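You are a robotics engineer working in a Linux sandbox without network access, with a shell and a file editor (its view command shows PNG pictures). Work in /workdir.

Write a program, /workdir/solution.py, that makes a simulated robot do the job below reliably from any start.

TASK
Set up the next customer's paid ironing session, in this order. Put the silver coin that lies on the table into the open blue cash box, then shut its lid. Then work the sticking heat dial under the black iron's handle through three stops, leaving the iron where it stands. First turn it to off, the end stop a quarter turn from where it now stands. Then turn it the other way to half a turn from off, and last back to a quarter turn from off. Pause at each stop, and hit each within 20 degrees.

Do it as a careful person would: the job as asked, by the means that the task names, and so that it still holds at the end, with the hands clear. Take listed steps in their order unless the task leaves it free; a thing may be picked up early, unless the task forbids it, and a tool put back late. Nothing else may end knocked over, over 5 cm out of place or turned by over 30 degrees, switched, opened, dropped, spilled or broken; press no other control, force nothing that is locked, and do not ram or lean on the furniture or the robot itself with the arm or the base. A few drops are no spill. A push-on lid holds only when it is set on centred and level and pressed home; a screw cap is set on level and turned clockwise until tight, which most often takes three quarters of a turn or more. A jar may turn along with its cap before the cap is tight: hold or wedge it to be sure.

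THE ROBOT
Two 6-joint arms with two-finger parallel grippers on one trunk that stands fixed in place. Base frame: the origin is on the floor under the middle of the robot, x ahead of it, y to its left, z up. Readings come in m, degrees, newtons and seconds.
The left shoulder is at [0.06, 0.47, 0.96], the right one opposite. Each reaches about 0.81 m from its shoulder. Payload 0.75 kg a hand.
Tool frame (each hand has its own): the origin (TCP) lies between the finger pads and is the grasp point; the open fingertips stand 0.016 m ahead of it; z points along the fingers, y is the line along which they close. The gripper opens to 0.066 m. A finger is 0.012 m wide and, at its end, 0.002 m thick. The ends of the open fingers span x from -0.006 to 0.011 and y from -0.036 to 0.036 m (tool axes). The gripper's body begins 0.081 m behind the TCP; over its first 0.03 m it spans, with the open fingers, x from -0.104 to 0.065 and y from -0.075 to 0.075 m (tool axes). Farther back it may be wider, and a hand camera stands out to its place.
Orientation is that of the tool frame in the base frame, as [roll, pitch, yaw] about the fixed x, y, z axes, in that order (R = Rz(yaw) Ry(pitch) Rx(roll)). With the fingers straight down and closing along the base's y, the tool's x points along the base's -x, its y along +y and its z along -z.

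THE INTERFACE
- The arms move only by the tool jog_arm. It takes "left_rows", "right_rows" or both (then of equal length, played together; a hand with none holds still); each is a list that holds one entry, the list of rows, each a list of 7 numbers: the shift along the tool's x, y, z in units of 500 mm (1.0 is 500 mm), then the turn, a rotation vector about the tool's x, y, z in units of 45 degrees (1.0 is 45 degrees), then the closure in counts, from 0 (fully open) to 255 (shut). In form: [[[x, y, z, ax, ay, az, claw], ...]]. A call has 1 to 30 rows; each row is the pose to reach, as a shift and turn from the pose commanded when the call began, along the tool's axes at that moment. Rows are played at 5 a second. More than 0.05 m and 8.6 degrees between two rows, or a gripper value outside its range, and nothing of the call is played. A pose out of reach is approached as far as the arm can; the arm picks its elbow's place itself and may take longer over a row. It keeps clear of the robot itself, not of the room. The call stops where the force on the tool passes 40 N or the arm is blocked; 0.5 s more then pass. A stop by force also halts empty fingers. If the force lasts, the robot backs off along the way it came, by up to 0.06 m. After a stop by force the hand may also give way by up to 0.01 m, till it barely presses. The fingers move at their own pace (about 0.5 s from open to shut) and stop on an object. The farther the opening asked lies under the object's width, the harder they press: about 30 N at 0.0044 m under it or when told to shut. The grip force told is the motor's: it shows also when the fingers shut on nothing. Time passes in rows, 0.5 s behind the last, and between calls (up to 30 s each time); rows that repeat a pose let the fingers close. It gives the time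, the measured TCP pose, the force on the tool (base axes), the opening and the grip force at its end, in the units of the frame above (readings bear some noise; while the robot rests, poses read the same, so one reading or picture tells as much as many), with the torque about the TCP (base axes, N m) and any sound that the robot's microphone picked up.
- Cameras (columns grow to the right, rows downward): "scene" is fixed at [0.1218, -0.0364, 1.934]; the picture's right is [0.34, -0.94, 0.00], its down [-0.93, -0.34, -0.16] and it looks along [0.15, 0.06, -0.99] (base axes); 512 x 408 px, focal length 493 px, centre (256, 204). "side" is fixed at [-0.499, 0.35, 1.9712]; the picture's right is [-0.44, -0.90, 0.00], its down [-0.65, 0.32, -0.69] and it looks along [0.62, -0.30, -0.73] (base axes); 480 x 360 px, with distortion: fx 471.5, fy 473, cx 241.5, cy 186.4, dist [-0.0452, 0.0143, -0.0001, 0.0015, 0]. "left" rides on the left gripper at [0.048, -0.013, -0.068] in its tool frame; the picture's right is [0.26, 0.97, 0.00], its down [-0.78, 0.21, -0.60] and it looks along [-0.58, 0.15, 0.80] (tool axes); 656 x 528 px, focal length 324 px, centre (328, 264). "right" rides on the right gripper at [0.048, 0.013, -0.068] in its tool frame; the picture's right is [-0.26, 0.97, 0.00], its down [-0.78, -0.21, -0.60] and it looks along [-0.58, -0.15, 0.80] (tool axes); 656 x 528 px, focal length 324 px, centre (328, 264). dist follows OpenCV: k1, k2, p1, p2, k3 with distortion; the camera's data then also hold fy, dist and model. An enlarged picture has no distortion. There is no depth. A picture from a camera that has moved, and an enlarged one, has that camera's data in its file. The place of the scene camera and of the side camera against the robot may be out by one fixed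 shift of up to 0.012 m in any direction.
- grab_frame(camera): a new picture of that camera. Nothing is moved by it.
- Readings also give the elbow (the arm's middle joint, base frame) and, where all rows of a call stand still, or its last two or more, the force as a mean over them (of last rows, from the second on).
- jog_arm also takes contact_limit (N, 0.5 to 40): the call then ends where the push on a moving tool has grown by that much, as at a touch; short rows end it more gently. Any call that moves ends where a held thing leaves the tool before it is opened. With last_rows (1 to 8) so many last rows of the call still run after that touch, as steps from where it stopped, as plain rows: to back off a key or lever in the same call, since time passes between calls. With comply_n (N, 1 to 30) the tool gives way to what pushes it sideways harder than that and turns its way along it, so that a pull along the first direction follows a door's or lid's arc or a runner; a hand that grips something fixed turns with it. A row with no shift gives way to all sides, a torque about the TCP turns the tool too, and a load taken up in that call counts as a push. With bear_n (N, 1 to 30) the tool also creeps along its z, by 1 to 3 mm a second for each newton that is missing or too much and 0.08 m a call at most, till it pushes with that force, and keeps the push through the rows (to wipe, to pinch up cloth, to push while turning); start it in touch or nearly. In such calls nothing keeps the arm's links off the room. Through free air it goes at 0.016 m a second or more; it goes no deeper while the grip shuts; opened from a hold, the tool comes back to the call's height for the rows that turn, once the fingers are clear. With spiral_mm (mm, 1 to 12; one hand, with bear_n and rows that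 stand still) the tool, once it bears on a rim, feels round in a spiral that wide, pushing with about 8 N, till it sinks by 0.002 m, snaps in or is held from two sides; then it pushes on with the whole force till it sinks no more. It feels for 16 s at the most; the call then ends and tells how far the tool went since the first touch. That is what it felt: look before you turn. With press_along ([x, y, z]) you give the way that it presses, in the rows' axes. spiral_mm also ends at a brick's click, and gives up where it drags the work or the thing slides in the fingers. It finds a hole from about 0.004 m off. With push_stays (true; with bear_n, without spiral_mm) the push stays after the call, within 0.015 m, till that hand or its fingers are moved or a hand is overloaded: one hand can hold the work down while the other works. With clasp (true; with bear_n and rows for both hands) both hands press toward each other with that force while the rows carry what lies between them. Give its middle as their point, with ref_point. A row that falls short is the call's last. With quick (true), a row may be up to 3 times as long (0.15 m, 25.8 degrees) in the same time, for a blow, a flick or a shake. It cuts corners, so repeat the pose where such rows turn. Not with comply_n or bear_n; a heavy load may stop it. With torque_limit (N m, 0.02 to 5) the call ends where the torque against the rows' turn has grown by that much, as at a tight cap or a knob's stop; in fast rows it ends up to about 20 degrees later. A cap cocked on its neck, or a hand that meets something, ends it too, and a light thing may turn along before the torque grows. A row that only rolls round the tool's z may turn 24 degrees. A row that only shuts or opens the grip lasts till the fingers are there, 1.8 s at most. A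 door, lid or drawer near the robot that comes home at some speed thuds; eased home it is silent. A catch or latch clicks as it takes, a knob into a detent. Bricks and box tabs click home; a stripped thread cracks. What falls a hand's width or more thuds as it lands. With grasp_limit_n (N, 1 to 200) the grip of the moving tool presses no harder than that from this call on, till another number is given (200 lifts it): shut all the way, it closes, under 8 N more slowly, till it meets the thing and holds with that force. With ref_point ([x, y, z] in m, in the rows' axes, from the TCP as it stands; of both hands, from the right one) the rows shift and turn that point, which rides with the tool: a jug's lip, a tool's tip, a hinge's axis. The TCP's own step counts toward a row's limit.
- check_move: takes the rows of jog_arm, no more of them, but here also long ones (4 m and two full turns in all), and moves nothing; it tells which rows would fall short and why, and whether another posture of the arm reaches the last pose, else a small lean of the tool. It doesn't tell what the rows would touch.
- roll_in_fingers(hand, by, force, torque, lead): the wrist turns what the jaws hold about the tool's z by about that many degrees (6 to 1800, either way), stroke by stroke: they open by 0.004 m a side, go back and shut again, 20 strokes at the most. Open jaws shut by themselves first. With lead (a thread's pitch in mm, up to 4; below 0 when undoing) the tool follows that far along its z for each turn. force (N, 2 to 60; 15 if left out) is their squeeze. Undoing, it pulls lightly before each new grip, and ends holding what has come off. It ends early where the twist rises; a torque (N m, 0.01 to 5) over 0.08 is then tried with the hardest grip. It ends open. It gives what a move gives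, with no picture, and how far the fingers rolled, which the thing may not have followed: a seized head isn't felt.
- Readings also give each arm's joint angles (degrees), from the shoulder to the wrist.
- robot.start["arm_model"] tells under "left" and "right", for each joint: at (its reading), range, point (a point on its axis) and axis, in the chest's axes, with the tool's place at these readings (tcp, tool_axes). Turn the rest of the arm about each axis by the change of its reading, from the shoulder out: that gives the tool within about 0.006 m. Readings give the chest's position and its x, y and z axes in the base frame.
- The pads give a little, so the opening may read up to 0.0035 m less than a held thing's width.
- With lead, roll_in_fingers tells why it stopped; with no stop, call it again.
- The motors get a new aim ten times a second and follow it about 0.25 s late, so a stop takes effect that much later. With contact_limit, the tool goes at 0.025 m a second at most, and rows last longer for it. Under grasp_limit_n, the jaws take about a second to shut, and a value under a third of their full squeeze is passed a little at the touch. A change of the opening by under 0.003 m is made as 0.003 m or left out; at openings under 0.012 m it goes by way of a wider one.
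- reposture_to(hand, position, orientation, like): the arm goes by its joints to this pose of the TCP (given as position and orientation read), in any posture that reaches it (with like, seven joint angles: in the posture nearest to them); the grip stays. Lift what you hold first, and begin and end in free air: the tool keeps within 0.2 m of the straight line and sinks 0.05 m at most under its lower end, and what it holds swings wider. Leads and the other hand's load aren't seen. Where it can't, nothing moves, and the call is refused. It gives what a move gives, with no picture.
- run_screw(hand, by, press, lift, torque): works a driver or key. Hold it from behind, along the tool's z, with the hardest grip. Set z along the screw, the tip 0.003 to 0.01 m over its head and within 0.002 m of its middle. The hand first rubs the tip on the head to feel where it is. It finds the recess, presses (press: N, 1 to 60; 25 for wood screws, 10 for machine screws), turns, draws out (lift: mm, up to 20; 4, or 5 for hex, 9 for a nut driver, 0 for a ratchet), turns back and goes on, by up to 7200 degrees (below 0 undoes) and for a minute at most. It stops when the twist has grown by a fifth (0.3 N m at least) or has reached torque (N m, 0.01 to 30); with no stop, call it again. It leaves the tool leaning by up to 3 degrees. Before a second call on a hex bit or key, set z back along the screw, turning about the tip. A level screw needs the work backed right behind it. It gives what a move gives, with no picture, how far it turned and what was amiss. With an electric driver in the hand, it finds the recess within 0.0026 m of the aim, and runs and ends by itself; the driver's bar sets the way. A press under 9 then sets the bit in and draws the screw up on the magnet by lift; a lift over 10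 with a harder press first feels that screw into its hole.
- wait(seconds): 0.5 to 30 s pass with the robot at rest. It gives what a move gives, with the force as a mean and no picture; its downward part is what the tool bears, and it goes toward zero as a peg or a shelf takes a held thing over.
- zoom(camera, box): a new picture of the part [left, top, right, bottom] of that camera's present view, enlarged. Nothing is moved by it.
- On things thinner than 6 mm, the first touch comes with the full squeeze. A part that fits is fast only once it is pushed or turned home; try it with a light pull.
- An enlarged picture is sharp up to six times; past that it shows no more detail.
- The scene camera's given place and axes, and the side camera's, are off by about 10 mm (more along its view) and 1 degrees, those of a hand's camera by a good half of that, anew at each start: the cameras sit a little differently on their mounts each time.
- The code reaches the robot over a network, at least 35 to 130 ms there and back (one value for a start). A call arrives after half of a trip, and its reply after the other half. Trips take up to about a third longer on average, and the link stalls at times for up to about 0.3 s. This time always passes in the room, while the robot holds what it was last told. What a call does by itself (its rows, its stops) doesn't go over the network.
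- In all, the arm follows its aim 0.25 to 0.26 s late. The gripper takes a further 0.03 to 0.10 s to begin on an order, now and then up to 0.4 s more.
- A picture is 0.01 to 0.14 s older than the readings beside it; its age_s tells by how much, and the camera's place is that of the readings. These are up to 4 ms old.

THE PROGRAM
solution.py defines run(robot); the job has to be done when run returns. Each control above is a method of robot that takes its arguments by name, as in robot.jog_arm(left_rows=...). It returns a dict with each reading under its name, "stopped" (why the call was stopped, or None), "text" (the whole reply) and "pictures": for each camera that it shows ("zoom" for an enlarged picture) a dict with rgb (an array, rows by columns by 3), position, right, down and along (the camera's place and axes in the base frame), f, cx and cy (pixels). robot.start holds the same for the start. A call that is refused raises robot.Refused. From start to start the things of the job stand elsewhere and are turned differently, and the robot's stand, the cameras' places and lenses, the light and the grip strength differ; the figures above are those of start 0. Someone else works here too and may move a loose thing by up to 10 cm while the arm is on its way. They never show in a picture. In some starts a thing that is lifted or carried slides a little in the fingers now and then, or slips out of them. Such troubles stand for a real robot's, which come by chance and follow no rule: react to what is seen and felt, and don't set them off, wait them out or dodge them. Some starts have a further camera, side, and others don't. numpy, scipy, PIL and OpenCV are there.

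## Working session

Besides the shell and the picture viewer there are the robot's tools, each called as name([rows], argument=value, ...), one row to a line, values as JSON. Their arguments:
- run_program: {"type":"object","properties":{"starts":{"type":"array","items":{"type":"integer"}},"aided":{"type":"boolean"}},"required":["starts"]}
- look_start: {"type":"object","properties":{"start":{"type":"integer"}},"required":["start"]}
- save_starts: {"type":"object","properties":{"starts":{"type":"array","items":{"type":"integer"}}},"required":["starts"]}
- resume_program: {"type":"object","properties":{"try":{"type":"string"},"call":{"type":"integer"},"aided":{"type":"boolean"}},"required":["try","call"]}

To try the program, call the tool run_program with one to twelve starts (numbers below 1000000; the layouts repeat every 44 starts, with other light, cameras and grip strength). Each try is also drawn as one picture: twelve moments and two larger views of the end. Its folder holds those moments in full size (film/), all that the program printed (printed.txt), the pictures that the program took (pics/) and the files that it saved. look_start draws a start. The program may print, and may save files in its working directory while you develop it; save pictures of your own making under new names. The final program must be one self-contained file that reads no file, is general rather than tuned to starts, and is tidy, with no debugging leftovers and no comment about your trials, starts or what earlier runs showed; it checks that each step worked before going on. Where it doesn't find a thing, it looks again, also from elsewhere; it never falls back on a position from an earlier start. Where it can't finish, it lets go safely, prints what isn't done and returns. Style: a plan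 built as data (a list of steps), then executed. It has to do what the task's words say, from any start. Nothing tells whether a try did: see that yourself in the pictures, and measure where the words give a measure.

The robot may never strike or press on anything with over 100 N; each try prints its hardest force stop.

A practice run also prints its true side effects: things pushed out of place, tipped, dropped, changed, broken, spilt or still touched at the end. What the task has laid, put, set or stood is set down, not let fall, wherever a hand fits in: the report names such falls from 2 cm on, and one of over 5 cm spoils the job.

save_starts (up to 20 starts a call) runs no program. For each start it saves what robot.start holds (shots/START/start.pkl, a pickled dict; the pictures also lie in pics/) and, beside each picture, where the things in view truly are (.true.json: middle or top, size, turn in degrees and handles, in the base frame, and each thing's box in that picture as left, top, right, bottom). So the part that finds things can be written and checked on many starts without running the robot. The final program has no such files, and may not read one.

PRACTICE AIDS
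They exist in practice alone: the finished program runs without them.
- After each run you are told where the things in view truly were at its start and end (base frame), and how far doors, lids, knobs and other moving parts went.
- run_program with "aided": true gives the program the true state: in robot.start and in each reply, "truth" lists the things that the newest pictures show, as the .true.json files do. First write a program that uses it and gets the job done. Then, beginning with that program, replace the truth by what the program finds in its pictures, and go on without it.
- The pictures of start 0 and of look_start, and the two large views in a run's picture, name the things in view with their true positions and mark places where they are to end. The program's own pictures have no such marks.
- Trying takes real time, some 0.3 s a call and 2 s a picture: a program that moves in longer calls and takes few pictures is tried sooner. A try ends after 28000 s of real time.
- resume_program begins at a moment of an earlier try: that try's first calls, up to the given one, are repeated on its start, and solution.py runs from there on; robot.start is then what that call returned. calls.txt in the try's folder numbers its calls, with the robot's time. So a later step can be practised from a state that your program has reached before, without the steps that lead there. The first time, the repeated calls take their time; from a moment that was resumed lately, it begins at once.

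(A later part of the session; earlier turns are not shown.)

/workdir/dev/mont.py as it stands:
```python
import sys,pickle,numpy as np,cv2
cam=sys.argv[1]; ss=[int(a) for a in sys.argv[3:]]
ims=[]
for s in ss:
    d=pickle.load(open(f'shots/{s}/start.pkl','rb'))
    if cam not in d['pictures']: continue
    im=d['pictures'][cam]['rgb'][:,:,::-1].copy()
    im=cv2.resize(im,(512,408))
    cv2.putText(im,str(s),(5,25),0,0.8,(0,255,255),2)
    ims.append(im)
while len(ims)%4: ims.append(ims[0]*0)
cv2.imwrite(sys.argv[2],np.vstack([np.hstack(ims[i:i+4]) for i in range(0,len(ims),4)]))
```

View /workdir/dev/m0.png

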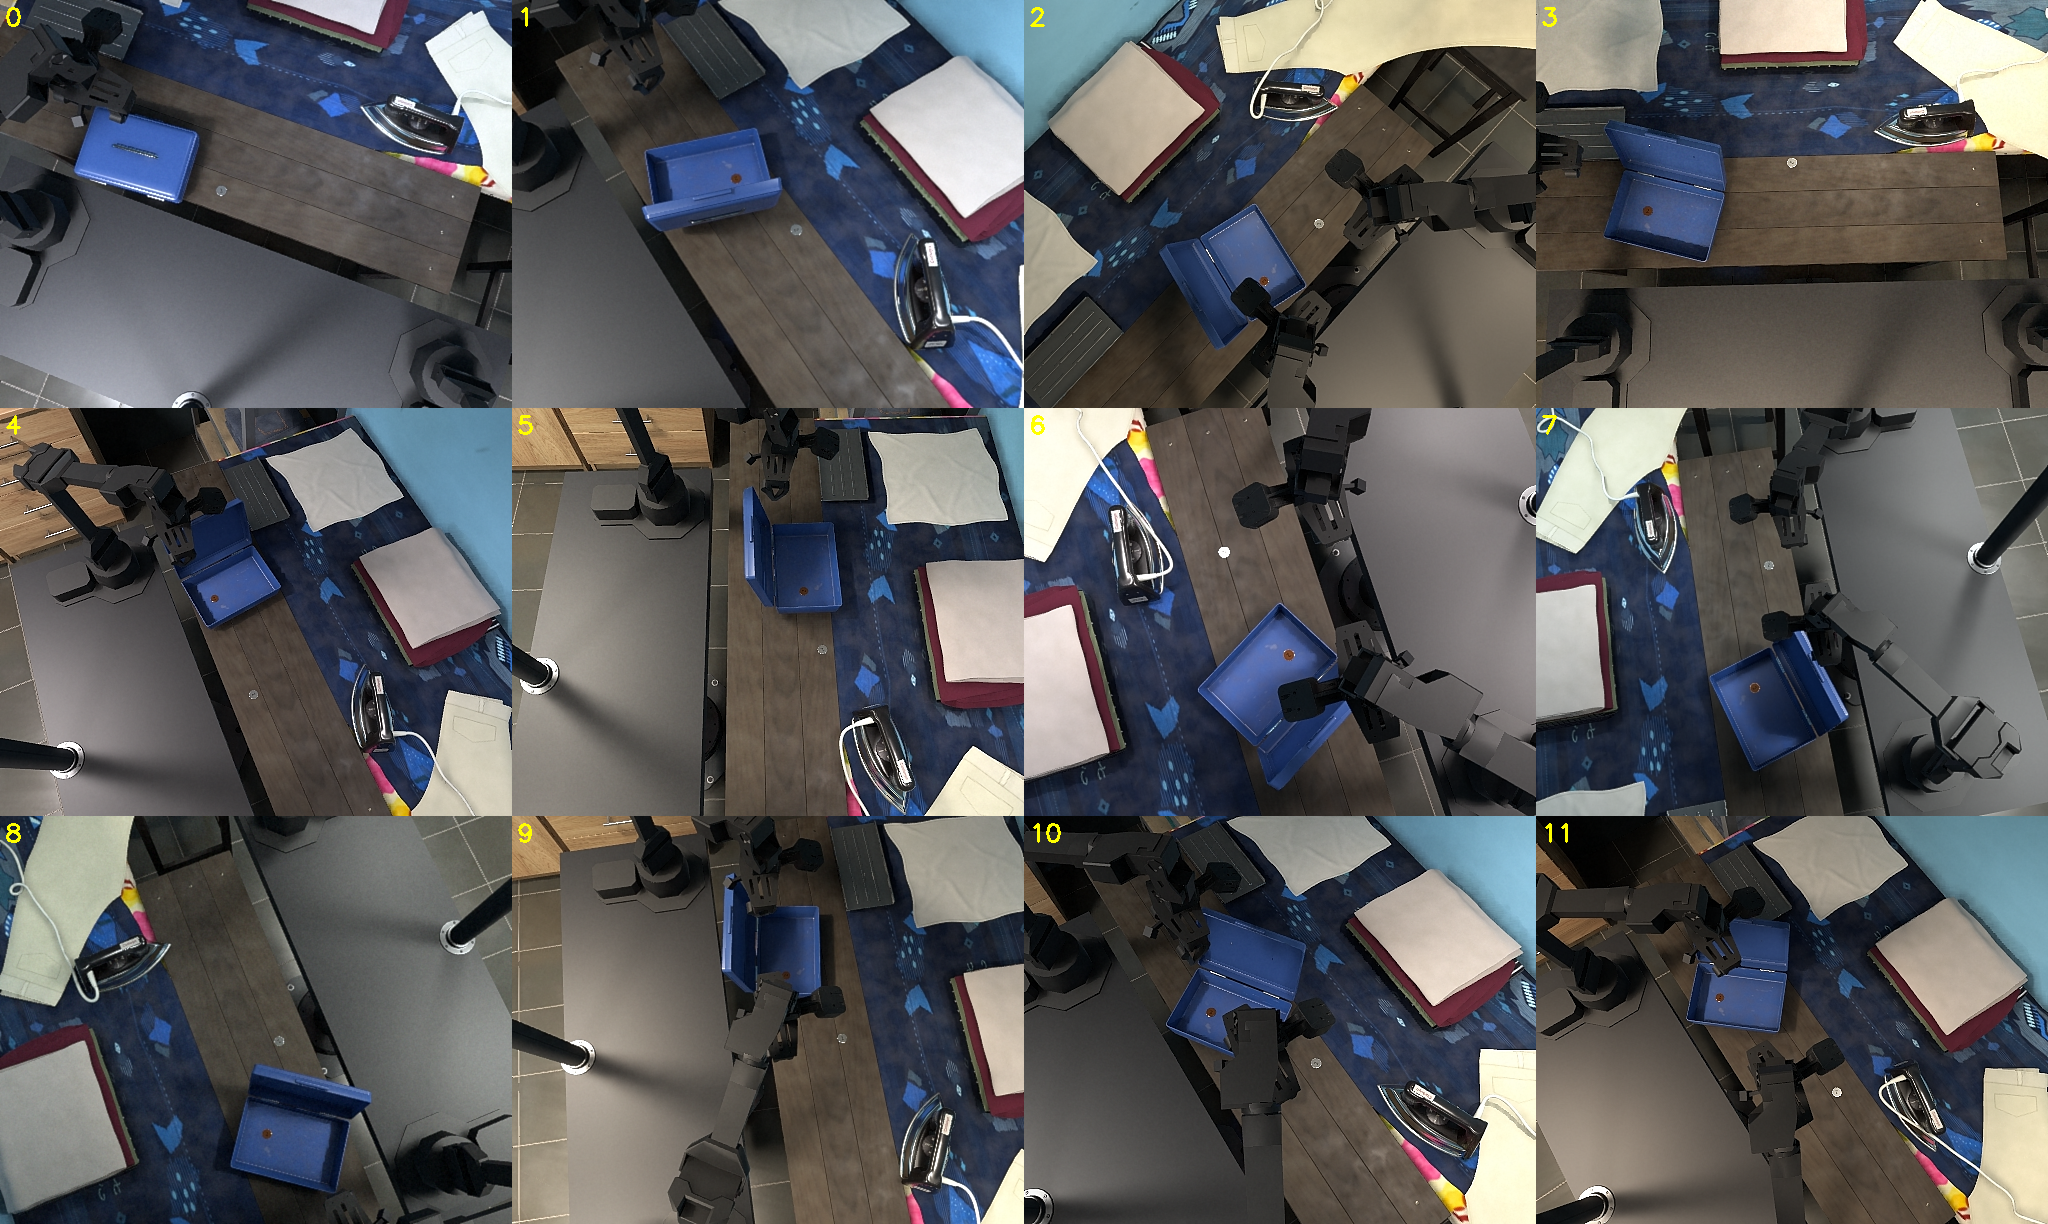

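```bash
cd /workdir; python3 dev/mont.py scene dev/m2.png $(seq 24 35); python3 dev/mont.py scene dev/m3.png $(seq 36 43); cat shots/3/pics/000_scene.true.json; echo; cat shots/18/pics/000_scene.true.json; echo; cat shots/18/pics/000_right.true.json; python3 - <<'E'
import json,pickle,glob,numpy as np
for s in range(44):
    d=pickle.load(open(f'shots/{s}/start.pkl','rb'))
    T=json.load(open(f'shots/{s}/pics/000_scene.true.json'))['things']
    c=[t['centre'] for t in T if t['name']=='coin']
    p=d['pictures']['scene']
    print(s,c[0],len(c),'L',d['left_position'],'R',d['right_position'],'sh',d['arm_model']['left']['point'][0][:2], d['chest position'],'cam',p['position'],p['rgb'].shape,p['f'], 'dist' in p)
E
```

```text
{"time_s": 0.0, "things": [{"name": "coin", "centre": [0.477, 0.046, 0.781], "size": [0.024, 0.024, 0.002], "yaw": 158.0, "tilt": 0, "foot_top_z": [0.78, 0.782], "box": [251, 158, 261, 168]}, {"name": "cash box", "centre": [0.343, 0.347, 0.806], "size": [0.25, 0.168, 0.053], "yaw": -105.0, "tilt": 0, "foot_top_z": [0.78, 0.833], "box": [68, 170, 189, 262]}, {"name": "cash box lid", "centre": [0.469, 0.314, 0.914], "handles": [[0.475, 0.312, 1.0]], "moves": "turns", "axis": [0.26, 0.97, 0.0], "pivot": [0.426, 0.325, 0.834], "now": 105.0, "shut_open": [0.0, 105.0], "box": [68, 120, 191, 191]}, {"name": "iron's heat dial", "centre": [0.564, -0.297, 0.832], "handles": [[0.564, -0.297, 0.833]], "moves": "turns", "axis": [0.0, 0.0, 1.0], "pivot": [0.564, -0.297, 0.828], "now": 90.0, "shut_open": [0.0, 270.0], "box": [385, 118, 408, 129]}, {"name": "coin", "centre": [0.363, 0.401, 0.785], "size": [0.024, 0.024, 0.002], "yaw": -96.0, "tilt": 0, "foot_top_z": [0.784, 0.786], "box": [107, 206, 117, 216]}, {"name": "iron rest", "centre": [0.56, 0.6, 0.793], "size":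 [0.27, 0.136, 0.026], "yaw": -90.0, "tilt": 0, "foot_top_z": [0.78, 0.806], "box": [0, 106, 89, 161]}]}
{"time_s": 0.0, "things": [{"name": "coin", "centre": [0.369, -0.057, 0.781], "size": [0.024, 0.024, 0.002], "yaw": 168.0, "tilt": 0, "foot_top_z": [0.78, 0.782], "box": [280, 259, 291, 269]}, {"name": "cash box", "centre": [0.393, 0.158, 0.806], "size": [0.25, 0.168, 0.053], "yaw": -100.0, "tilt": 0, "foot_top_z": [0.78, 0.833], "box": [145, 171, 268, 273]}, {"name": "cash box lid", "centre": [0.521, 0.135, 0.914], "handles": [[0.527, 0.134, 1.0]], "moves": "turns", "axis": [0.18, 0.98, 0.0], "pivot": [0.478, 0.143, 0.834], "now": 105.0, "shut_open": [0.0, 105.0], "box": [185, 112, 285, 209]}, {"name": "iron's heat dial", "centre": [0.54, -0.172, 0.832], "handles": [[0.54, -0.172, 0.833]], "moves": "turns", "axis": [0.0, 0.0, 1.0], "pivot": [0.54, -0.172, 0.828], "now": 90.0, "shut_open": [0.0, 270.0], "box": [345, 206, 367, 222]}, {"name": "coin", "centre": [0.408, 0.213, 0.785], "size": [0.024, 0.024, 0.002], "yaw": -91.0, "tilt": 0, "foot_top_z": [0.784, 0.786], "box": [185, 207, 195, 216]}, {"name": "iron", "centre": [0.54, -0.157, 0.834], "size": [0.244, 0.112, 0.108], "yaw": 90.0, "tilt": 0, "foot_top_z": [0.78, 0.888], "handles": [[0.54, -0.178, 0.876]], "box": [313, 185, 399, 248]}]}
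{"time_s": 0.0, "things": [{"name": "coin", "centre": [0.369, -0.057, 0.781], "size": [0.024, 0.024, 0.002], "yaw": 168.0, "tilt": 0, "foot_top_z": [0.78, 0.782], "box": [353, 138, 373, 159]}, {"name": "cash box", "centre": [0.393, 0.158, 0.806], "size": [0.25, 0.168, 0.053], "yaw": -100.0, "tilt": 0, "foot_top_z": [0.78, 0.833], "box": [438, 28, 656, 210]}, {"name": "cash box lid", "centre": [0.521, 0.135, 0.914], "handles": [[0.527, 0.134, 1.0]], "moves": "turns", "axis": [0.18, 0.98, 0.0], "pivot": [0.478, 0.143, 0.834], "now": 105.0, "shut_open": [0.0, 105.0], "box": [521, 202, 656, 241]}, {"name": "iron's heat dial", "centre": [0.54, -0.172, 0.832], "handles": [[0.54, -0.172, 0.833]], "moves": "turns", "axis": [0.0, 0.0, 1.0], "pivot": [0.54, -0.172, 0.828], "now": 90.0, "shut_open": [0.0, 270.0], "box": [294, 279, 330, 306]}, {"name": "coin", "centre": [0.408, 0.213, 0.785], "size": [0.024, 0.024, 0.002], "yaw": -91.0, "tilt": 0, "foot_top_z": [0.784, 0.786], "box": [591, 108, 616, 131]}, {"name": "iron", "centre": [0.54, -0.157, 0.834], "size": [0.244, 0.112, 0.108], "yaw": 90.0, "tilt": 0, "foot_top_z": [0.78, 0.888], "handles": [[0.54, -0.178, 0.876]], "box": [241, 241, 400, 343]}]}0 [0.274, 0.12, 0.781] 1 L [0.2915, 0.3001, 1.1489] R [0.3003, -0.4701, 1.1583] sh [0.06, 0.47] [0.0001, -0.0001, 0.96] cam [ 0.1218 -0.0364  1.934 ] (408, 512, 3) 492.7 False
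1 [0.46, 0.048, 0.781] 2 L [0.3025, 0.2897, 1.1607] R [0.3002, -0.4698, 1.1589] sh [0.06, 0.47] [-0.0001, 0.0, 0.9601] cam [ 0.1691 -0.2681  1.872 ] (408, 512, 3) 550.5 False
2 [0.365, -0.137, 0.781] 2 L [0.2804, 0.0764, 1.1093] R [0.307, -0.177, 1.137] sh [0.06, 0.47] [0.0, -0.0, 0.96] cam [ 0.3724 -0.0042  1.8592] (408, 512, 3) 406.3 False
3 [0.477, 0.046, 0.781] 2 L [0.3807, 0.4641, 1.111] R [0.301, -0.4695, 1.1582] sh [0.06, 0.47] [0.0002, -0.0, 0.96] cam [0.1437 0.0337 1.9469] (408, 512, 3) 483.0 False
4 [0.292, -0.023, 0.781] 2 L [0.2447, 0.2568, 1.1682] R [0.3001, -0.4706, 1.1581] sh [0.06, 0.47] [0.0, 0.0, 0.9601] cam [ 0.2081 -0.2409  1.9075] (408, 512, 3) 411.0 False
5 [0.465, 0.068, 0.781] 2 L [0.3533, 0.3254, 1.1111] R [0.3008, -0.4705, 1.1582] sh [0.06, 0.47] [-0.0001, 0.0, 0.9601] cam [ 0.3217 -0.3028  1.8777] (408, 512, 3) 457.3 False
6 [0.455, -0.124, 0.781] 2 L [0.2925, 0.2002, 1.1109] R [0.2845, -0.0566, 1.1089] sh [0.06, 0.47] [-0.0, 0.0, 0.9599] cam [0.387  0.1515 1.8198] (408, 512, 3) 472.7 False
7 [0.342, -0.102, 0.781] 2 L [0.2898, 0.205, 1.1111] R [0.2882, -0.0369, 1.1086] sh [0.06, 0.47] [-0.0001, 0.0001, 0.9602] cam [0.397  0.4463 2.1877] (408, 512, 3) 560.5 False
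8 [0.298, 0.07, 0.781] 2 L [0.3377, 0.4335, 1.1111] R [0.3002, -0.47, 1.1583] sh [0.06, 0.47] [0.0001, -0.0, 0.96] cam [0.3938 0.1914 1.9253] (408, 512, 3) 464.6 False
9 [0.466, -0.04, 0.781] 2 L [0.2942, 0.198, 1.1316] R [0.2839, -0.0598, 1.1093] sh [0.06, 0.47] [0.0, -0.0, 0.9601] cam [ 0.2769 -0.2414  1.8997] (408, 512, 3) 432.1 False
10 [0.447, -0.04, 0.781] 2 L [0.2975, 0.1926, 1.1103] R [0.2784, -0.0813, 1.1101] sh [0.06, 0.47] [0.0001, -0.0001, 0.96] cam [ 0.1887 -0.2741  1.8124] (408, 512, 3) 456.3 False
11 [0.423, -0.102, 0.781] 2 L [0.3327, 0.2536, 1.1112] R [0.2873, -0.0432, 1.1097] sh [0.06, 0.47] [0.0001, 0.0002, 0.96] cam [ 0.2606 -0.1062  1.8454] (408, 512, 3) 394.7 False
12 [0.306, 0.104, 0.781] 2 L [0.3143, 0.4006, 1.1827] R [0.3004, -0.4698, 1.1581] sh [0.06, 0.47] [-0.0, -0.0, 0.9602] cam [0.1085 0.0756 1.9239] (408, 512, 3) 560.5 False
13 [0.339, -0.156, 0.781] 2 L [0.2758, 0.0905, 1.11] R [0.2739, -0.0953, 1.1097] sh [0.06, 0.47] [0.0001, 0.0003, 0.9598] cam [ 0.3407 -0.13    1.8815] (408, 512, 3) 478.9 False
14 [0.436, -0.214, 0.781] 2 L [0.2657, 0.1171, 1.11] R [0.2695, -0.1072, 1.1098] sh [0.06, 0.47] [0.0, -0.0, 0.9599] cam [ 0.1508 -0.2041  1.8011] (408, 512, 3) 477.7 False
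15 [0.325, -0.065, 0.781] 2 L [0.2875, 0.304, 1.1501] R [0.3005, -0.4699, 1.1587] sh [0.06, 0.47] [0.0001, 0.0001, 0.96] cam [ 0.1674 -0.2453  1.9007] (408, 512, 3) 407.1 False
16 [0.396, 0.098, 0.781] 2 L [0.3477, 0.4296, 1.1114] R [0.3005, -0.4703, 1.1587] sh [0.06, 0.47] [0.0001, -0.0, 0.96] cam [-0.0313 -0.0334  1.8728] (408, 512, 3) 384.0 False
17 [0.456, -0.025, 0.781] 2 L [0.3442, 0.3209, 1.1113] R [0.3006, -0.4693, 1.158] sh [0.06, 0.47] [0.0001, 0.0, 0.9599] cam [0.0547 0.1687 1.8405] (408, 512, 3) 510.4 False
18 [0.369, -0.057, 0.781] 2 L [0.3029, 0.1835, 1.1105] R [0.2773, -0.086, 1.109] sh [0.06, 0.47] [0.0, 0.0001, 0.96] cam [-0.0714 -0.165   2.0519] (408, 512, 3) 560.5 False
19 [0.453, 0.032, 0.781] 2 L [0.3031, 0.2893, 1.1405] R [0.3003, -0.4704, 1.1582] sh [0.06, 0.47] [-0.0, -0.0, 0.96] cam [ 0.1202 -0.11    1.898 ] (408, 512, 3) 456.0 False
20 [0.339, 0.023, 0.781] 2 L [0.326, 0.352, 1.1536] R [0.3006, -0.4697, 1.1588] sh [0.06, 0.47] [0.0, 0.0001, 0.9601] cam [0.3231 0.2057 1.9086] (408, 512, 3) 432.8 False
21 [0.344, 0.122, 0.781] 2 L [0.2866, 0.3994, 1.1729] R [0.3003, -0.4701, 1.1585] sh [0.06, 0.47] [0.0, 0.0001, 0.96] cam [-0.0051 -0.0408  1.863 ] (408, 512, 3) 371.7 False
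22 [0.3, 0.04, 0.781] 2 L [0.3193, 0.3291, 1.1456] R [0.3009, -0.4697, 1.158] sh [0.06, 0.47] [-0.0, -0.0001, 0.9599] cam [0.0934 0.0887 1.8775] (408, 512, 3) 491.8 False
23 [0.412, 0.045, 0.781] 2 L [0.3122, 0.2789, 1.111] R [0.3006, -0.4699, 1.1584] sh [0.06, 0.47] [0.0002, -0.0, 0.96] cam [ 0.2569 -0.2555  1.8922] (408, 512, 3) 431.9 False
24 [0.302, 0.08, 0.781] 2 L [0.3148, 0.2761, 1.1607] R [0.3005, -0.4696, 1.1583] sh [0.06, 0.47] [-0.0, -0.0, 0.96] cam [ 0.0155 -0.2095  1.8344] (408, 512, 3) 425.9 False
25 [0.284, -0.05, 0.781] 2 L [0.3257, 0.2632, 1.1106] R [0.2915, -0.0287, 1.0904] sh [0.06, 0.47] [0.0001, 0.0001, 0.9599] cam [ 0.1547 -0.0641  1.8264] (408, 512, 3) 387.2 False
26 [0.292, 0.035, 0.781] 2 L [0.3354, 0.357, 1.1113] R [0.3004, -0.4702, 1.1583] sh [0.06, 0.47] [-0.0, 0.0, 0.96] cam [-0.109  -0.1298  2.1738] (408, 512, 3) 560.5 False
27 [0.412, -0.069, 0.781] 2 L [0.3233, 0.3047, 1.1693] R [0.3005, -0.4703, 1.1581] sh [0.06, 0.47] [0.0002, -0.0, 0.9597] cam [0.3476 0.3776 2.2385] (408, 512, 3) 560.5 False
28 [0.466, -0.05, 0.781] 2 L [0.3194, 0.2702, 1.1109] R [0.2831, -0.0657, 1.1098] sh [0.06, 0.47] [-0.0001, -0.0001, 0.96] cam [0.2867 0.2103 1.8226] (408, 512, 3) 351.6 False
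29 [0.386, -0.013, 0.781] 2 L [0.3133, 0.34, 1.1116] R [0.3001, -0.4709, 1.1582] sh [0.06, 0.47] [0.0002, 0.0001, 0.96] cam [ 0.2297 -0.0829  1.9349] (408, 512, 3) 481.6 False
30 [0.423, -0.099, 0.781] 2 L [0.3031, 0.184, 1.1302] R [0.2813, -0.0703, 1.1095] sh [0.06, 0.47] [0.0001, -0.0001, 0.9602] cam [ 0.2816 -0.1321  1.8785] (408, 512, 3) 396.0 False
31 [0.317, 0.048, 0.781] 2 L [0.2875, 0.2079, 1.1109] R [0.2752, -0.0913, 1.1097] sh [0.06, 0.47] [-0.0, 0.0001, 0.9599] cam [ 3.0000e-04 -9.8400e-02  1.8267e+00] (408, 512, 3) 455.1 False
32 [0.444, 0.08, 0.781] 2 L [0.2584, 0.3294, 1.1595] R [0.3008, -0.4704, 1.1586] sh [0.06, 0.47] [-0.0002, -0.0001, 0.96] cam [0.1396 0.0076 1.9487] (408, 512, 3) 537.5 False
33 [0.411, -0.096, 0.781] 2 L [0.2694, 0.1075, 1.1094] R [0.2788, -0.0809, 1.1093] sh [0.06, 0.47] [-0.0, 0.0, 0.9599] cam [ 0.2689 -0.2885  2.1252] (408, 512, 3) 560.5 False
34 [0.418, -0.183, 0.781] 2 L [0.316, 0.16, 1.1105] R [0.2699, -0.1065, 1.1101] sh [0.06, 0.47] [-0.0001, -0.0001, 0.9601] cam [ 0.2684 -0.2258  1.8336] (408, 512, 3) 504.0 False
35 [0.474, 0.088, 0.781] 2 L [0.3364, 0.2492, 1.1108] R [0.3004, -0.4703, 1.1586] sh [0.06, 0.47] [0.0001, -0.0, 0.96] cam [ 0.0151 -0.1243  1.8481] (408, 512, 3) 436.1 False
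36 [0.383, -0.082, 0.781] 2 L [0.287, 0.2083, 1.1111] R [0.2862, -0.0482, 1.1092] sh [0.06, 0.47] [-0.0001, 0.0, 0.96] cam [ 0.2377 -0.1066  1.8671] (408, 512, 3) 443.8 False
37 [0.311, -0.174, 0.781] 2 L [0.3113, 0.169, 1.1103] R [0.2686, -0.1095, 1.1103] sh [0.06, 0.47] [-0.0, -0.0001, 0.9598] cam [-0.0069 -0.0499  1.8236] (408, 512, 3) 489.4 False
38 [0.317, 0.016, 0.781] 2 L [0.3425, 0.4053, 1.1654] R [0.3001, -0.4699, 1.1584] sh [0.06, 0.47] [-0.0, 0.0001, 0.9601] cam [0.1321 0.0208 1.9334] (408, 512, 3) 504.8 False
39 [0.366, -0.04, 0.781] 2 L [0.306, 0.1782, 1.1352] R [0.2729, -0.0973, 1.1095] sh [0.06, 0.47] [-0.0002, 0.0, 0.96] cam [0.2482 0.1106 1.8037] (408, 512, 3) 406.9 False
40 [0.371, -0.195, 0.781] 2 L [0.272, 0.1014, 1.1106] R [0.2917, -0.201, 1.1108] sh [0.06, 0.47] [0.0, 0.0, 0.96] cam [ 0.245  -0.0875  1.8262] (408, 512, 3) 541.2 False
41 [0.32, -0.159, 0.781] 2 L [0.3071, 0.1778, 1.1103] R [0.2824, -0.0654, 1.1092] sh [0.06, 0.47] [-0.0001, 0.0001, 0.96] cam [-0.1244 -0.5193  1.428 ] (408, 512, 3) 465.6 False
42 [0.419, -0.098, 0.781] 2 L [0.3183, 0.2724, 1.1109] R [0.2785, -0.0823, 1.1101] sh [0.06, 0.47] [0.0001, -0.0001, 0.9599] cam [ 0.1724 -0.259   2.1114] (408, 512, 3) 560.5 False
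43 [0.348, -0.146, 0.781] 2 L [0.2644, 0.1194, 1.1101] R [0.282, -0.0696, 1.1092] sh [0.06, 0.47] [0.0002, 0.0, 0.96] cam [ 0.4174 -0.166   2.1654] (408, 512, 3) 505.1 False
```

View /workdir/dev/m1.png

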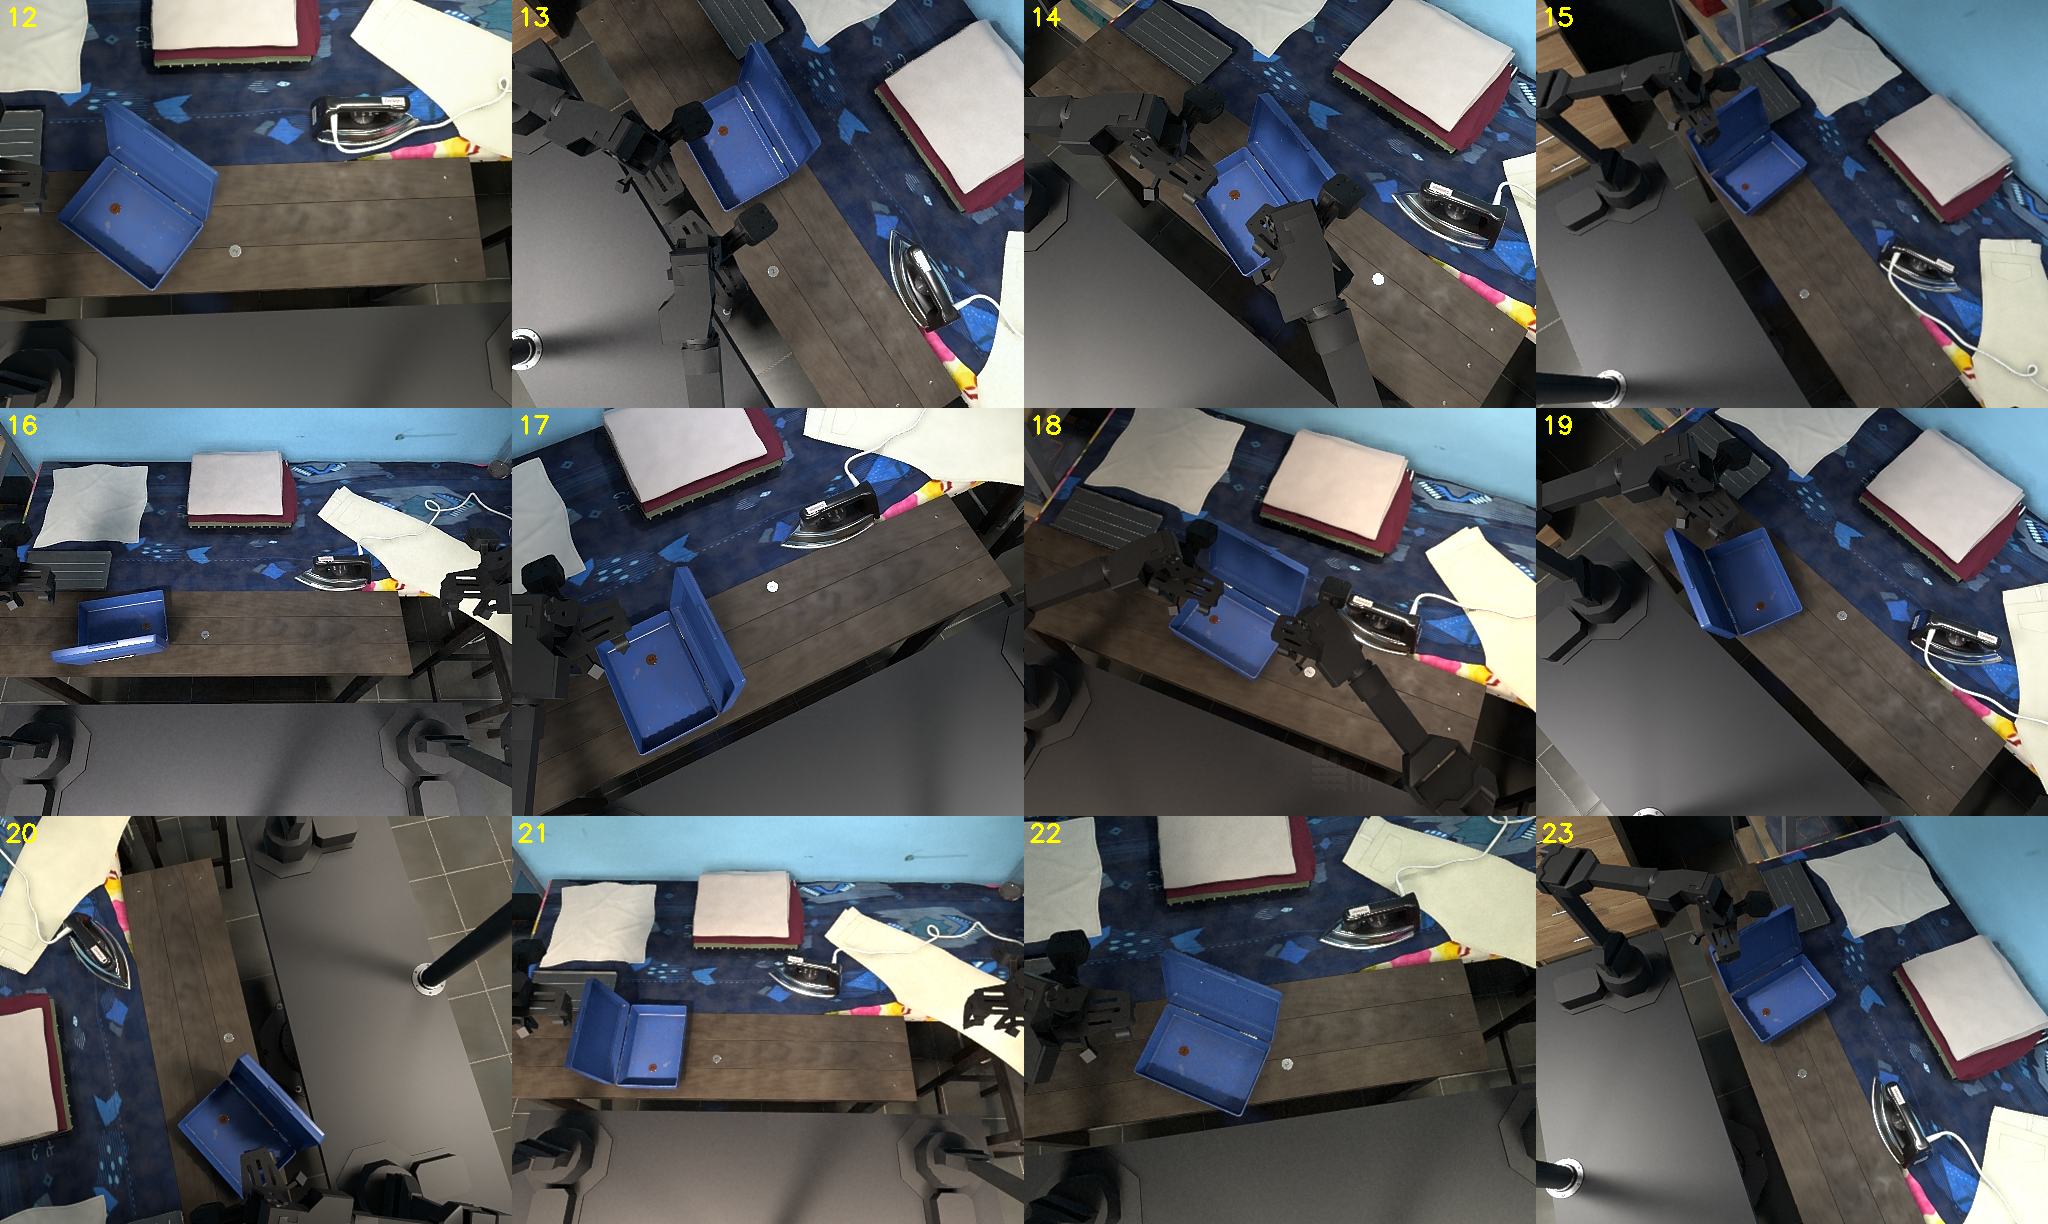

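save_starts(starts=[44,88,132,45,89])

```text
shots/44: start.pkl, pics/000_scene.true.json, pics/000_right.true.json, pics/000_left.true.json, pics/000_side.true.json
shots/88: start.pkl, pics/000_scene.true.json, pics/000_right.true.json, pics/000_left.true.json, pics/000_side.true.json
shots/132: start.pkl, pics/000_scene.true.json, pics/000_right.true.json, pics/000_left.true.json, pics/000_side.true.json
shots/45: start.pkl, pics/000_scene.true.json, pics/000_right.true.json, pics/000_left.true.json, pics/000_side.true.json
shots/89: start.pkl, pics/000_scene.true.json, pics/000_right.true.json, pics/000_left.true.json, pics/000_side.true.json
```

```bash
cd /workdir; python3 dev/mont.py scene dev/m3.png $(seq 36 43) 44 88 132 45; for s in 44 88 132 45 89; do cat shots/$s/pics/000_scene.true.json; echo; echo; done
```

```text
{"time_s": 0.0, "things": [{"name": "coin", "centre": [0.274, 0.12, 0.781], "size": [0.024, 0.024, 0.002], "yaw": -59.0, "tilt": 0, "foot_top_z": [0.78, 0.782], "box": [192, 224, 201, 233]}, {"name": "cash box", "centre": [0.28, 0.324, 0.806], "size": [0.25, 0.168, 0.053], "yaw": 95.0, "tilt": 0, "foot_top_z": [0.78, 0.833], "box": [74, 197, 168, 264]}, {"name": "cash box lid", "centre": [0.282, 0.324, 0.856], "handles": [[0.366, 0.331, 0.84]], "moves": "turns", "axis": [0.08, -1.0, 0.0], "pivot": [0.194, 0.317, 0.834], "now": -0.0, "shut_open": [0.0, 105.0], "box": [69, 189, 166, 262]}, {"name": "iron's heat dial", "centre": [0.584, -0.261, 0.832], "handles": [[0.584, -0.261, 0.833]], "moves": "turns", "axis": [0.0, 0.0, 1.0], "pivot": [0.584, -0.261, 0.828], "now": 90.0, "shut_open": [0.0, 270.0], "box": [310, 114, 327, 126]}]}

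{"time_s": 0.0, "things": [{"name": "coin", "centre": [0.274, 0.12, 0.781], "size": [0.024, 0.024, 0.002], "yaw": -59.0, "tilt": 0, "foot_top_z": [0.78, 0.782], "box": [196, 200, 206, 210]}, {"name": "cash box", "centre": [0.28, 0.324, 0.806], "size": [0.25, 0.168, 0.053], "yaw": 95.0, "tilt": 0, "foot_top_z": [0.78, 0.833], "box": [62, 159, 170, 228]}, {"name": "cash box lid", "centre": [0.282, 0.324, 0.856], "handles": [[0.366, 0.331, 0.84]], "moves": "turns", "axis": [0.08, -1.0, 0.0], "pivot": [0.194, 0.317, 0.834], "now": -0.0, "shut_open": [0.0, 105.0], "box": [52, 147, 169, 226]}, {"name": "iron's heat dial", "centre": [0.584, -0.261, 0.832], "handles": [[0.584, -0.261, 0.833]], "moves": "turns", "axis": [0.0, 0.0, 1.0], "pivot": [0.584, -0.261, 0.828], "now": 90.0, "shut_open": [0.0, 270.0], "box": [364, 96, 387, 109]}]}

{"time_s": 0.0, "things": [{"name": "coin", "centre": [0.274, 0.12, 0.781], "size": [0.024, 0.024, 0.002], "yaw": -59.0, "tilt": 0, "foot_top_z": [0.78, 0.782], "box": [176, 249, 185, 259]}, {"name": "cash box", "centre": [0.28, 0.324, 0.806], "size": [0.25, 0.168, 0.053], "yaw": 95.0, "tilt": 0, "foot_top_z": [0.78, 0.833], "box": [56, 228, 153, 309]}, {"name": "cash box lid", "centre": [0.282, 0.324, 0.856], "handles": [[0.366, 0.331, 0.84]], "moves": "turns", "axis": [0.08, -1.0, 0.0], "pivot": [0.194, 0.317, 0.834], "now": -0.0, "shut_open": [0.0, 105.0], "box": [40, 217, 153, 307]}, {"name": "iron's heat dial", "centre": [0.584, -0.261, 0.832], "handles": [[0.584, -0.261, 0.833]], "moves": "turns", "axis": [0.0, 0.0, 1.0], "pivot": [0.584, -0.261, 0.828], "now": 90.0, "shut_open": [0.0, 270.0], "box": [285, 114, 304, 127]}]}

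{"time_s": 0.0, "things": [{"name": "coin", "centre": [0.46, 0.048, 0.781], "size": [0.024, 0.024, 0.002], "yaw": -97.0, "tilt": 0, "foot_top_z": [0.78, 0.782], "box": [220, 249, 232, 261]}, {"name": "cash box", "centre": [0.367, 0.246, 0.806], "size": [0.25, 0.168, 0.053], "yaw": 159.0, "tilt": 0, "foot_top_z": [0.78, 0.833], "box": [247, 263, 394, 375]}, {"name": "cash box lid", "centre": [0.321, 0.124, 0.914], "handles": [[0.319, 0.118, 1.0]], "moves": "turns", "axis": [0.94, -0.35, 0.0], "pivot": [0.337, 0.165, 0.834], "now": 105.0, "shut_open": [0.0, 105.0], "box": [239, 214, 389, 282]}, {"name": "iron's heat dial", "centre": [0.586, -0.211, 0.832], "handles": [[0.586, -0.211, 0.833]], "moves": "turns", "axis": [0.0, 0.0, 1.0], "pivot": [0.586, -0.211, 0.828], "now": 90.0, "shut_open": [0.0, 270.0], "box": [106, 160, 119, 186]}, {"name": "coin", "centre": [0.419, 0.221, 0.785], "size": [0.024, 0.024, 0.002], "yaw": 169.0, "tilt": 0, "foot_top_z": [0.784, 0.786], "box": [282, 314, 294, 327]}, {"name": "iron rest", "centre": [0.56, 0.55, 0.793], "size": [0.27, 0.136, 0.026], "yaw": -90.0, "tilt": 0, "foot_top_z": [0.78, 0.806]}]}

{"time_s": 0.0, "things": [{"name": "coin", "centre": [0.46, 0.048, 0.781], "size": [0.024, 0.024, 0.002], "yaw": -97.0, "tilt": 0, "foot_top_z": [0.78, 0.782], "box": [211, 248, 223, 260]}, {"name": "cash box", "centre": [0.367, 0.246, 0.806], "size": [0.25, 0.168, 0.053], "yaw": 159.0, "tilt": 0, "foot_top_z": [0.78, 0.833], "box": [238, 260, 375, 370]}, {"name": "cash box lid", "centre": [0.321, 0.124, 0.914], "handles": [[0.319, 0.118, 1.0]], "moves": "turns", "axis": [0.94, -0.35, 0.0], "pivot": [0.337, 0.165, 0.834], "now": 105.0, "shut_open": [0.0, 105.0], "box": [228, 217, 374, 282]}, {"name": "iron's heat dial", "centre": [0.586, -0.211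, 0.832], "handles": [[0.586, -0.211, 0.833]], "moves": "turns", "axis": [0.0, 0.0, 1.0], "pivot": [0.586, -0.211, 0.828], "now": 90.0, "shut_open": [0.0, 270.0], "box": [97, 164, 109, 189]}, {"name": "coin", "centre": [0.419, 0.221, 0.785], "size": [0.024, 0.024, 0.002], "yaw": 169.0, "tilt": 0, "foot_top_z": [0.784, 0.786], "box": [272, 309, 285, 322]}]}
```

View /workdir/dev/m3.png

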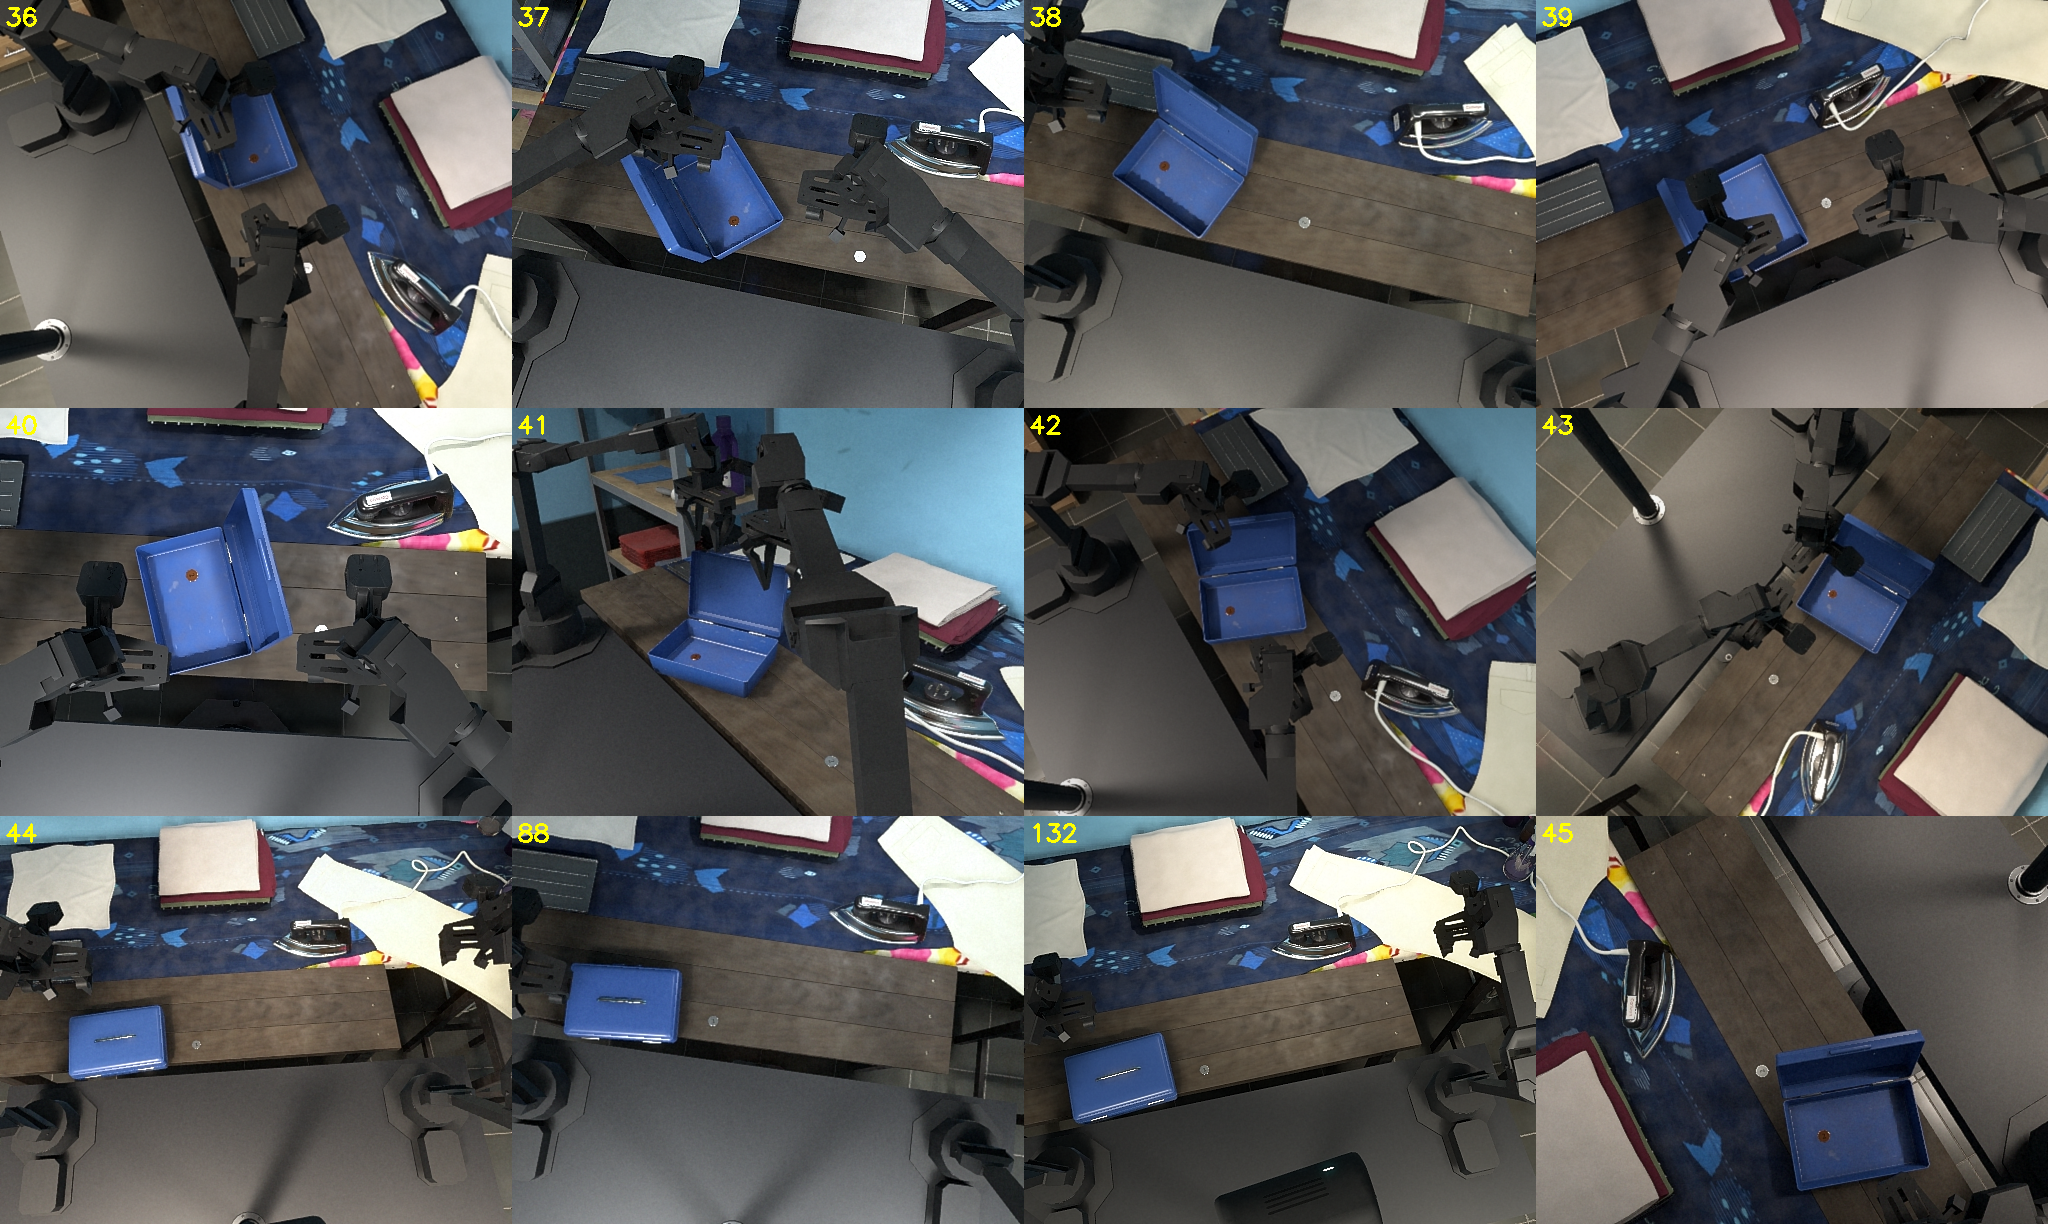

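```bash
cd /workdir; cat > solution.py <<'E'
import numpy as np
def run(robot):
    st=robot.start
    print([k for k in st.keys()])
    print(st['truth'])
    for cam in ('scene','side'):
        p=st['pictures'][cam]
        for P,r in (([0.584,-0.261,0.83],0.15),):
            pass
    T=st['truth']
    things=T['things'] if isinstance(T,dict) and 'things' in T else T
    for t in things:
        if t['name'] in ("iron's heat dial","cash box"):
            for cam in ('scene','side'):
                p=st['pictures'][cam]
                d=np.array(t['centre'])-p['position']
                z=d@p['along']
                u=p['cx']+p['f']*(d@p['right'])/z; v=p['cy']+p['f']*(d@p['down'])/z
                r=p['f']*(0.15 if 'dial' in t['name'] else 0.2)/z
                H,W=p['rgb'].shape[:2]
                box=[int(max(0,u-r)),int(max(0,v-r*0.8)),int(min(W,u+r)),int(min(H,v+r*0.8))]
                o=robot.zoom(camera=cam,box=box)
                print(cam,box,o['text'],{k:(v if k!='rgb' else v.shape) for k,v in o['pictures']['zoom'].items()})
    o=robot.jog_arm(right_rows=[[[0,0,0.02,0,0,0,0]]])
    print(o['text']); print(o.keys()); print(o['pictures'].keys())
    o=robot.check_move(right_rows=[[[0,0,0.02,0,0,0,0],[-1.5,0,0,0,0,0,0]]])
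    print(o)
    o=robot.wait(seconds=0.5)
    print(o['text'])
    print([a for a in dir(robot)])
E
```

```text
(no output)
```

run_program(starts=[1], aided=true)

```text
start 1: the program ran to its end; ended at 2 s after 7 calls; force stops 0; side effects: none; picture: runs/006_start1/film.png
truly, at the start (base frame, m): coin middle [0.46, 0.048, 0.781], turned -97.0 degrees; cash box middle [0.367, 0.246, 0.806], turned 159.0 degrees; cash box lid middle [0.321, 0.124, 0.914], turned to 105.0 degrees (shut 0.0, open 105.0); iron's heat dial middle [0.586, -0.211, 0.832], turned to 90.0 degrees (shut 0.0, open 270.0); coin middle [0.419, 0.221, 0.785], turned 169.0 degrees
truly, at the end (base frame, m): coin middle [0.46, 0.048, 0.781], turned -97.0 degrees; cash box middle [0.367, 0.246, 0.806], turned 159.0 degrees; cash box lid middle [0.321, 0.124, 0.914], turned to 105.0 degrees (shut 0.0, open 105.0); iron's heat dial middle [0.586, -0.211, 0.832], turned to 90.0 degrees (shut 0.0, open 270.0); coin middle [0.419, 0.221, 0.785], turned 169.0 degrees
truly, parts that move: cash box lid turns from 0 (shut) to 105 (open) degrees: 105 at the start, 105 to 105 on the way, 105 at the end; iron's heat dial turns from 0 (shut) to 270 (open) degrees: 90 at the start, 90 to 90 on the way, 90 at the end
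topped': None, 'text': 'right hand would fall short: row 2 (row 2: joint 5 at its end (1 is at the shoulder); short by 0.521 m and 0.0 degrees; no clear posture reaches the last pose from here)', 'right hand would fall short': 'row 2 (row 2: joint 5 at its end (1 is at the shoulder); short by 0.521 m and 0.0 degrees; no clear posture reaches the last pose from here)', 'truth': [{'name': 'coin', 'centre': [0.46, 0.048, 0.781], 'size': [0.024, 0.024, 0.002], 'yaw': -97.0, 'tilt': 0, 'foot_top_z': [0.78, 0.782]}, {'name': 'cash box', 'centre': [0.367, 0.246, 0.806], 'size': [0.25, 0.168, 0.053], 'yaw': 159.0, 'tilt': 0, 'foot_top_z': [0.78, 0.833]}, {'name': 'cash box lid', 'centre': [0.321, 0.124, 0.914], 'handles': [[0.319, 0.118, 1.0]], 'moves': 'turns', 'axis': [0.94, -0.35, 0.0], 'pivot': [0.337, 0.165, 0.834], 'now': 105.0, 'shut_open': [0.0, 105.0]}, {'name': "iron's heat dial", 'centre': [0.586, -0.211, 0.832], 'handles': [[0.586, -0.211, 0.833]], 'moves': 'turns', 'axis': [0.0, 0.0, 1.0], 'pivot': [0.586, -0.211, 0.828], 'now': 90.0, 'shut_open': [0.0, 270.0]}, {'name': 'coin', 'centre': [0.419, 0.221, 0.785], 'size': [0.024, 0.024, 0.002], 'yaw': 169.0, 'tilt': 0, 'foot_top_z': [0.784, 0.786]}], 'pictures': {}}
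t: 2.3
left_position: [0.3025, 0.2896, 1.1608]
left_orientation: [179.7, -0.3, 180.0]
left_force: [-0.8, 1.1, -2.1]
left_mean force: [-0.69, 1.11, -1.73]
left_wrist_torque: [0.03, 0.02, -0.01]
left_grip_width: 0.0659
left_gripper_force: 0.0
left_joint angles: [36.6, -7.6, 0.0, 79.0, 0.0, 109.0, 36.6]
left_elbow: [0.076, 0.4578, 1.2651]
right_position: [0.3021, -0.4697, 1.1472]
right_orientation: [179.9, -0.8, -179.8]
right_force: [9.2, 0.8, 8.6]
right_mean force: [9.61, 0.9, 8.98]
right_wrist_torque: [-0.08, 0.35, -0.06]
right_grip_width: 0.0659
right_gripper_force: 0.0
right_joint angles: [0.0, -19.3, 0.0, 93.0, 0.1, 107.1, -0.2]
right_elbow: [0.017, -0.47, 1.263]
chest position: [-0.0001, 0.0, 0.9601]
chest axes: [[1.0, 0.0, 0.0], [0.0, 1.0, 0.0], [0.0, 0.0, 1.0]]
['Refused', '__class__', '__copy__', '__deepcopy__', '__delattr__', '__dict__', '__dir__', '__doc__', '__eq__', '__firstlineno__', '__format__', '__ge__', '__getattr__', '__getattribute__', '__getstate__', '__gt__', '__hash__', '__init__', '__init_subclass__', '__le__', '__lt__', '__module__', '__ne__', '__new__', '__reduce__', '__reduce_ex__', '__repr__', '__setattr__', '__sizeof__', '__static_attributes__', '__str__', '__subclasshook__', '__weakref__', '_answer', '_n', 'start']
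```

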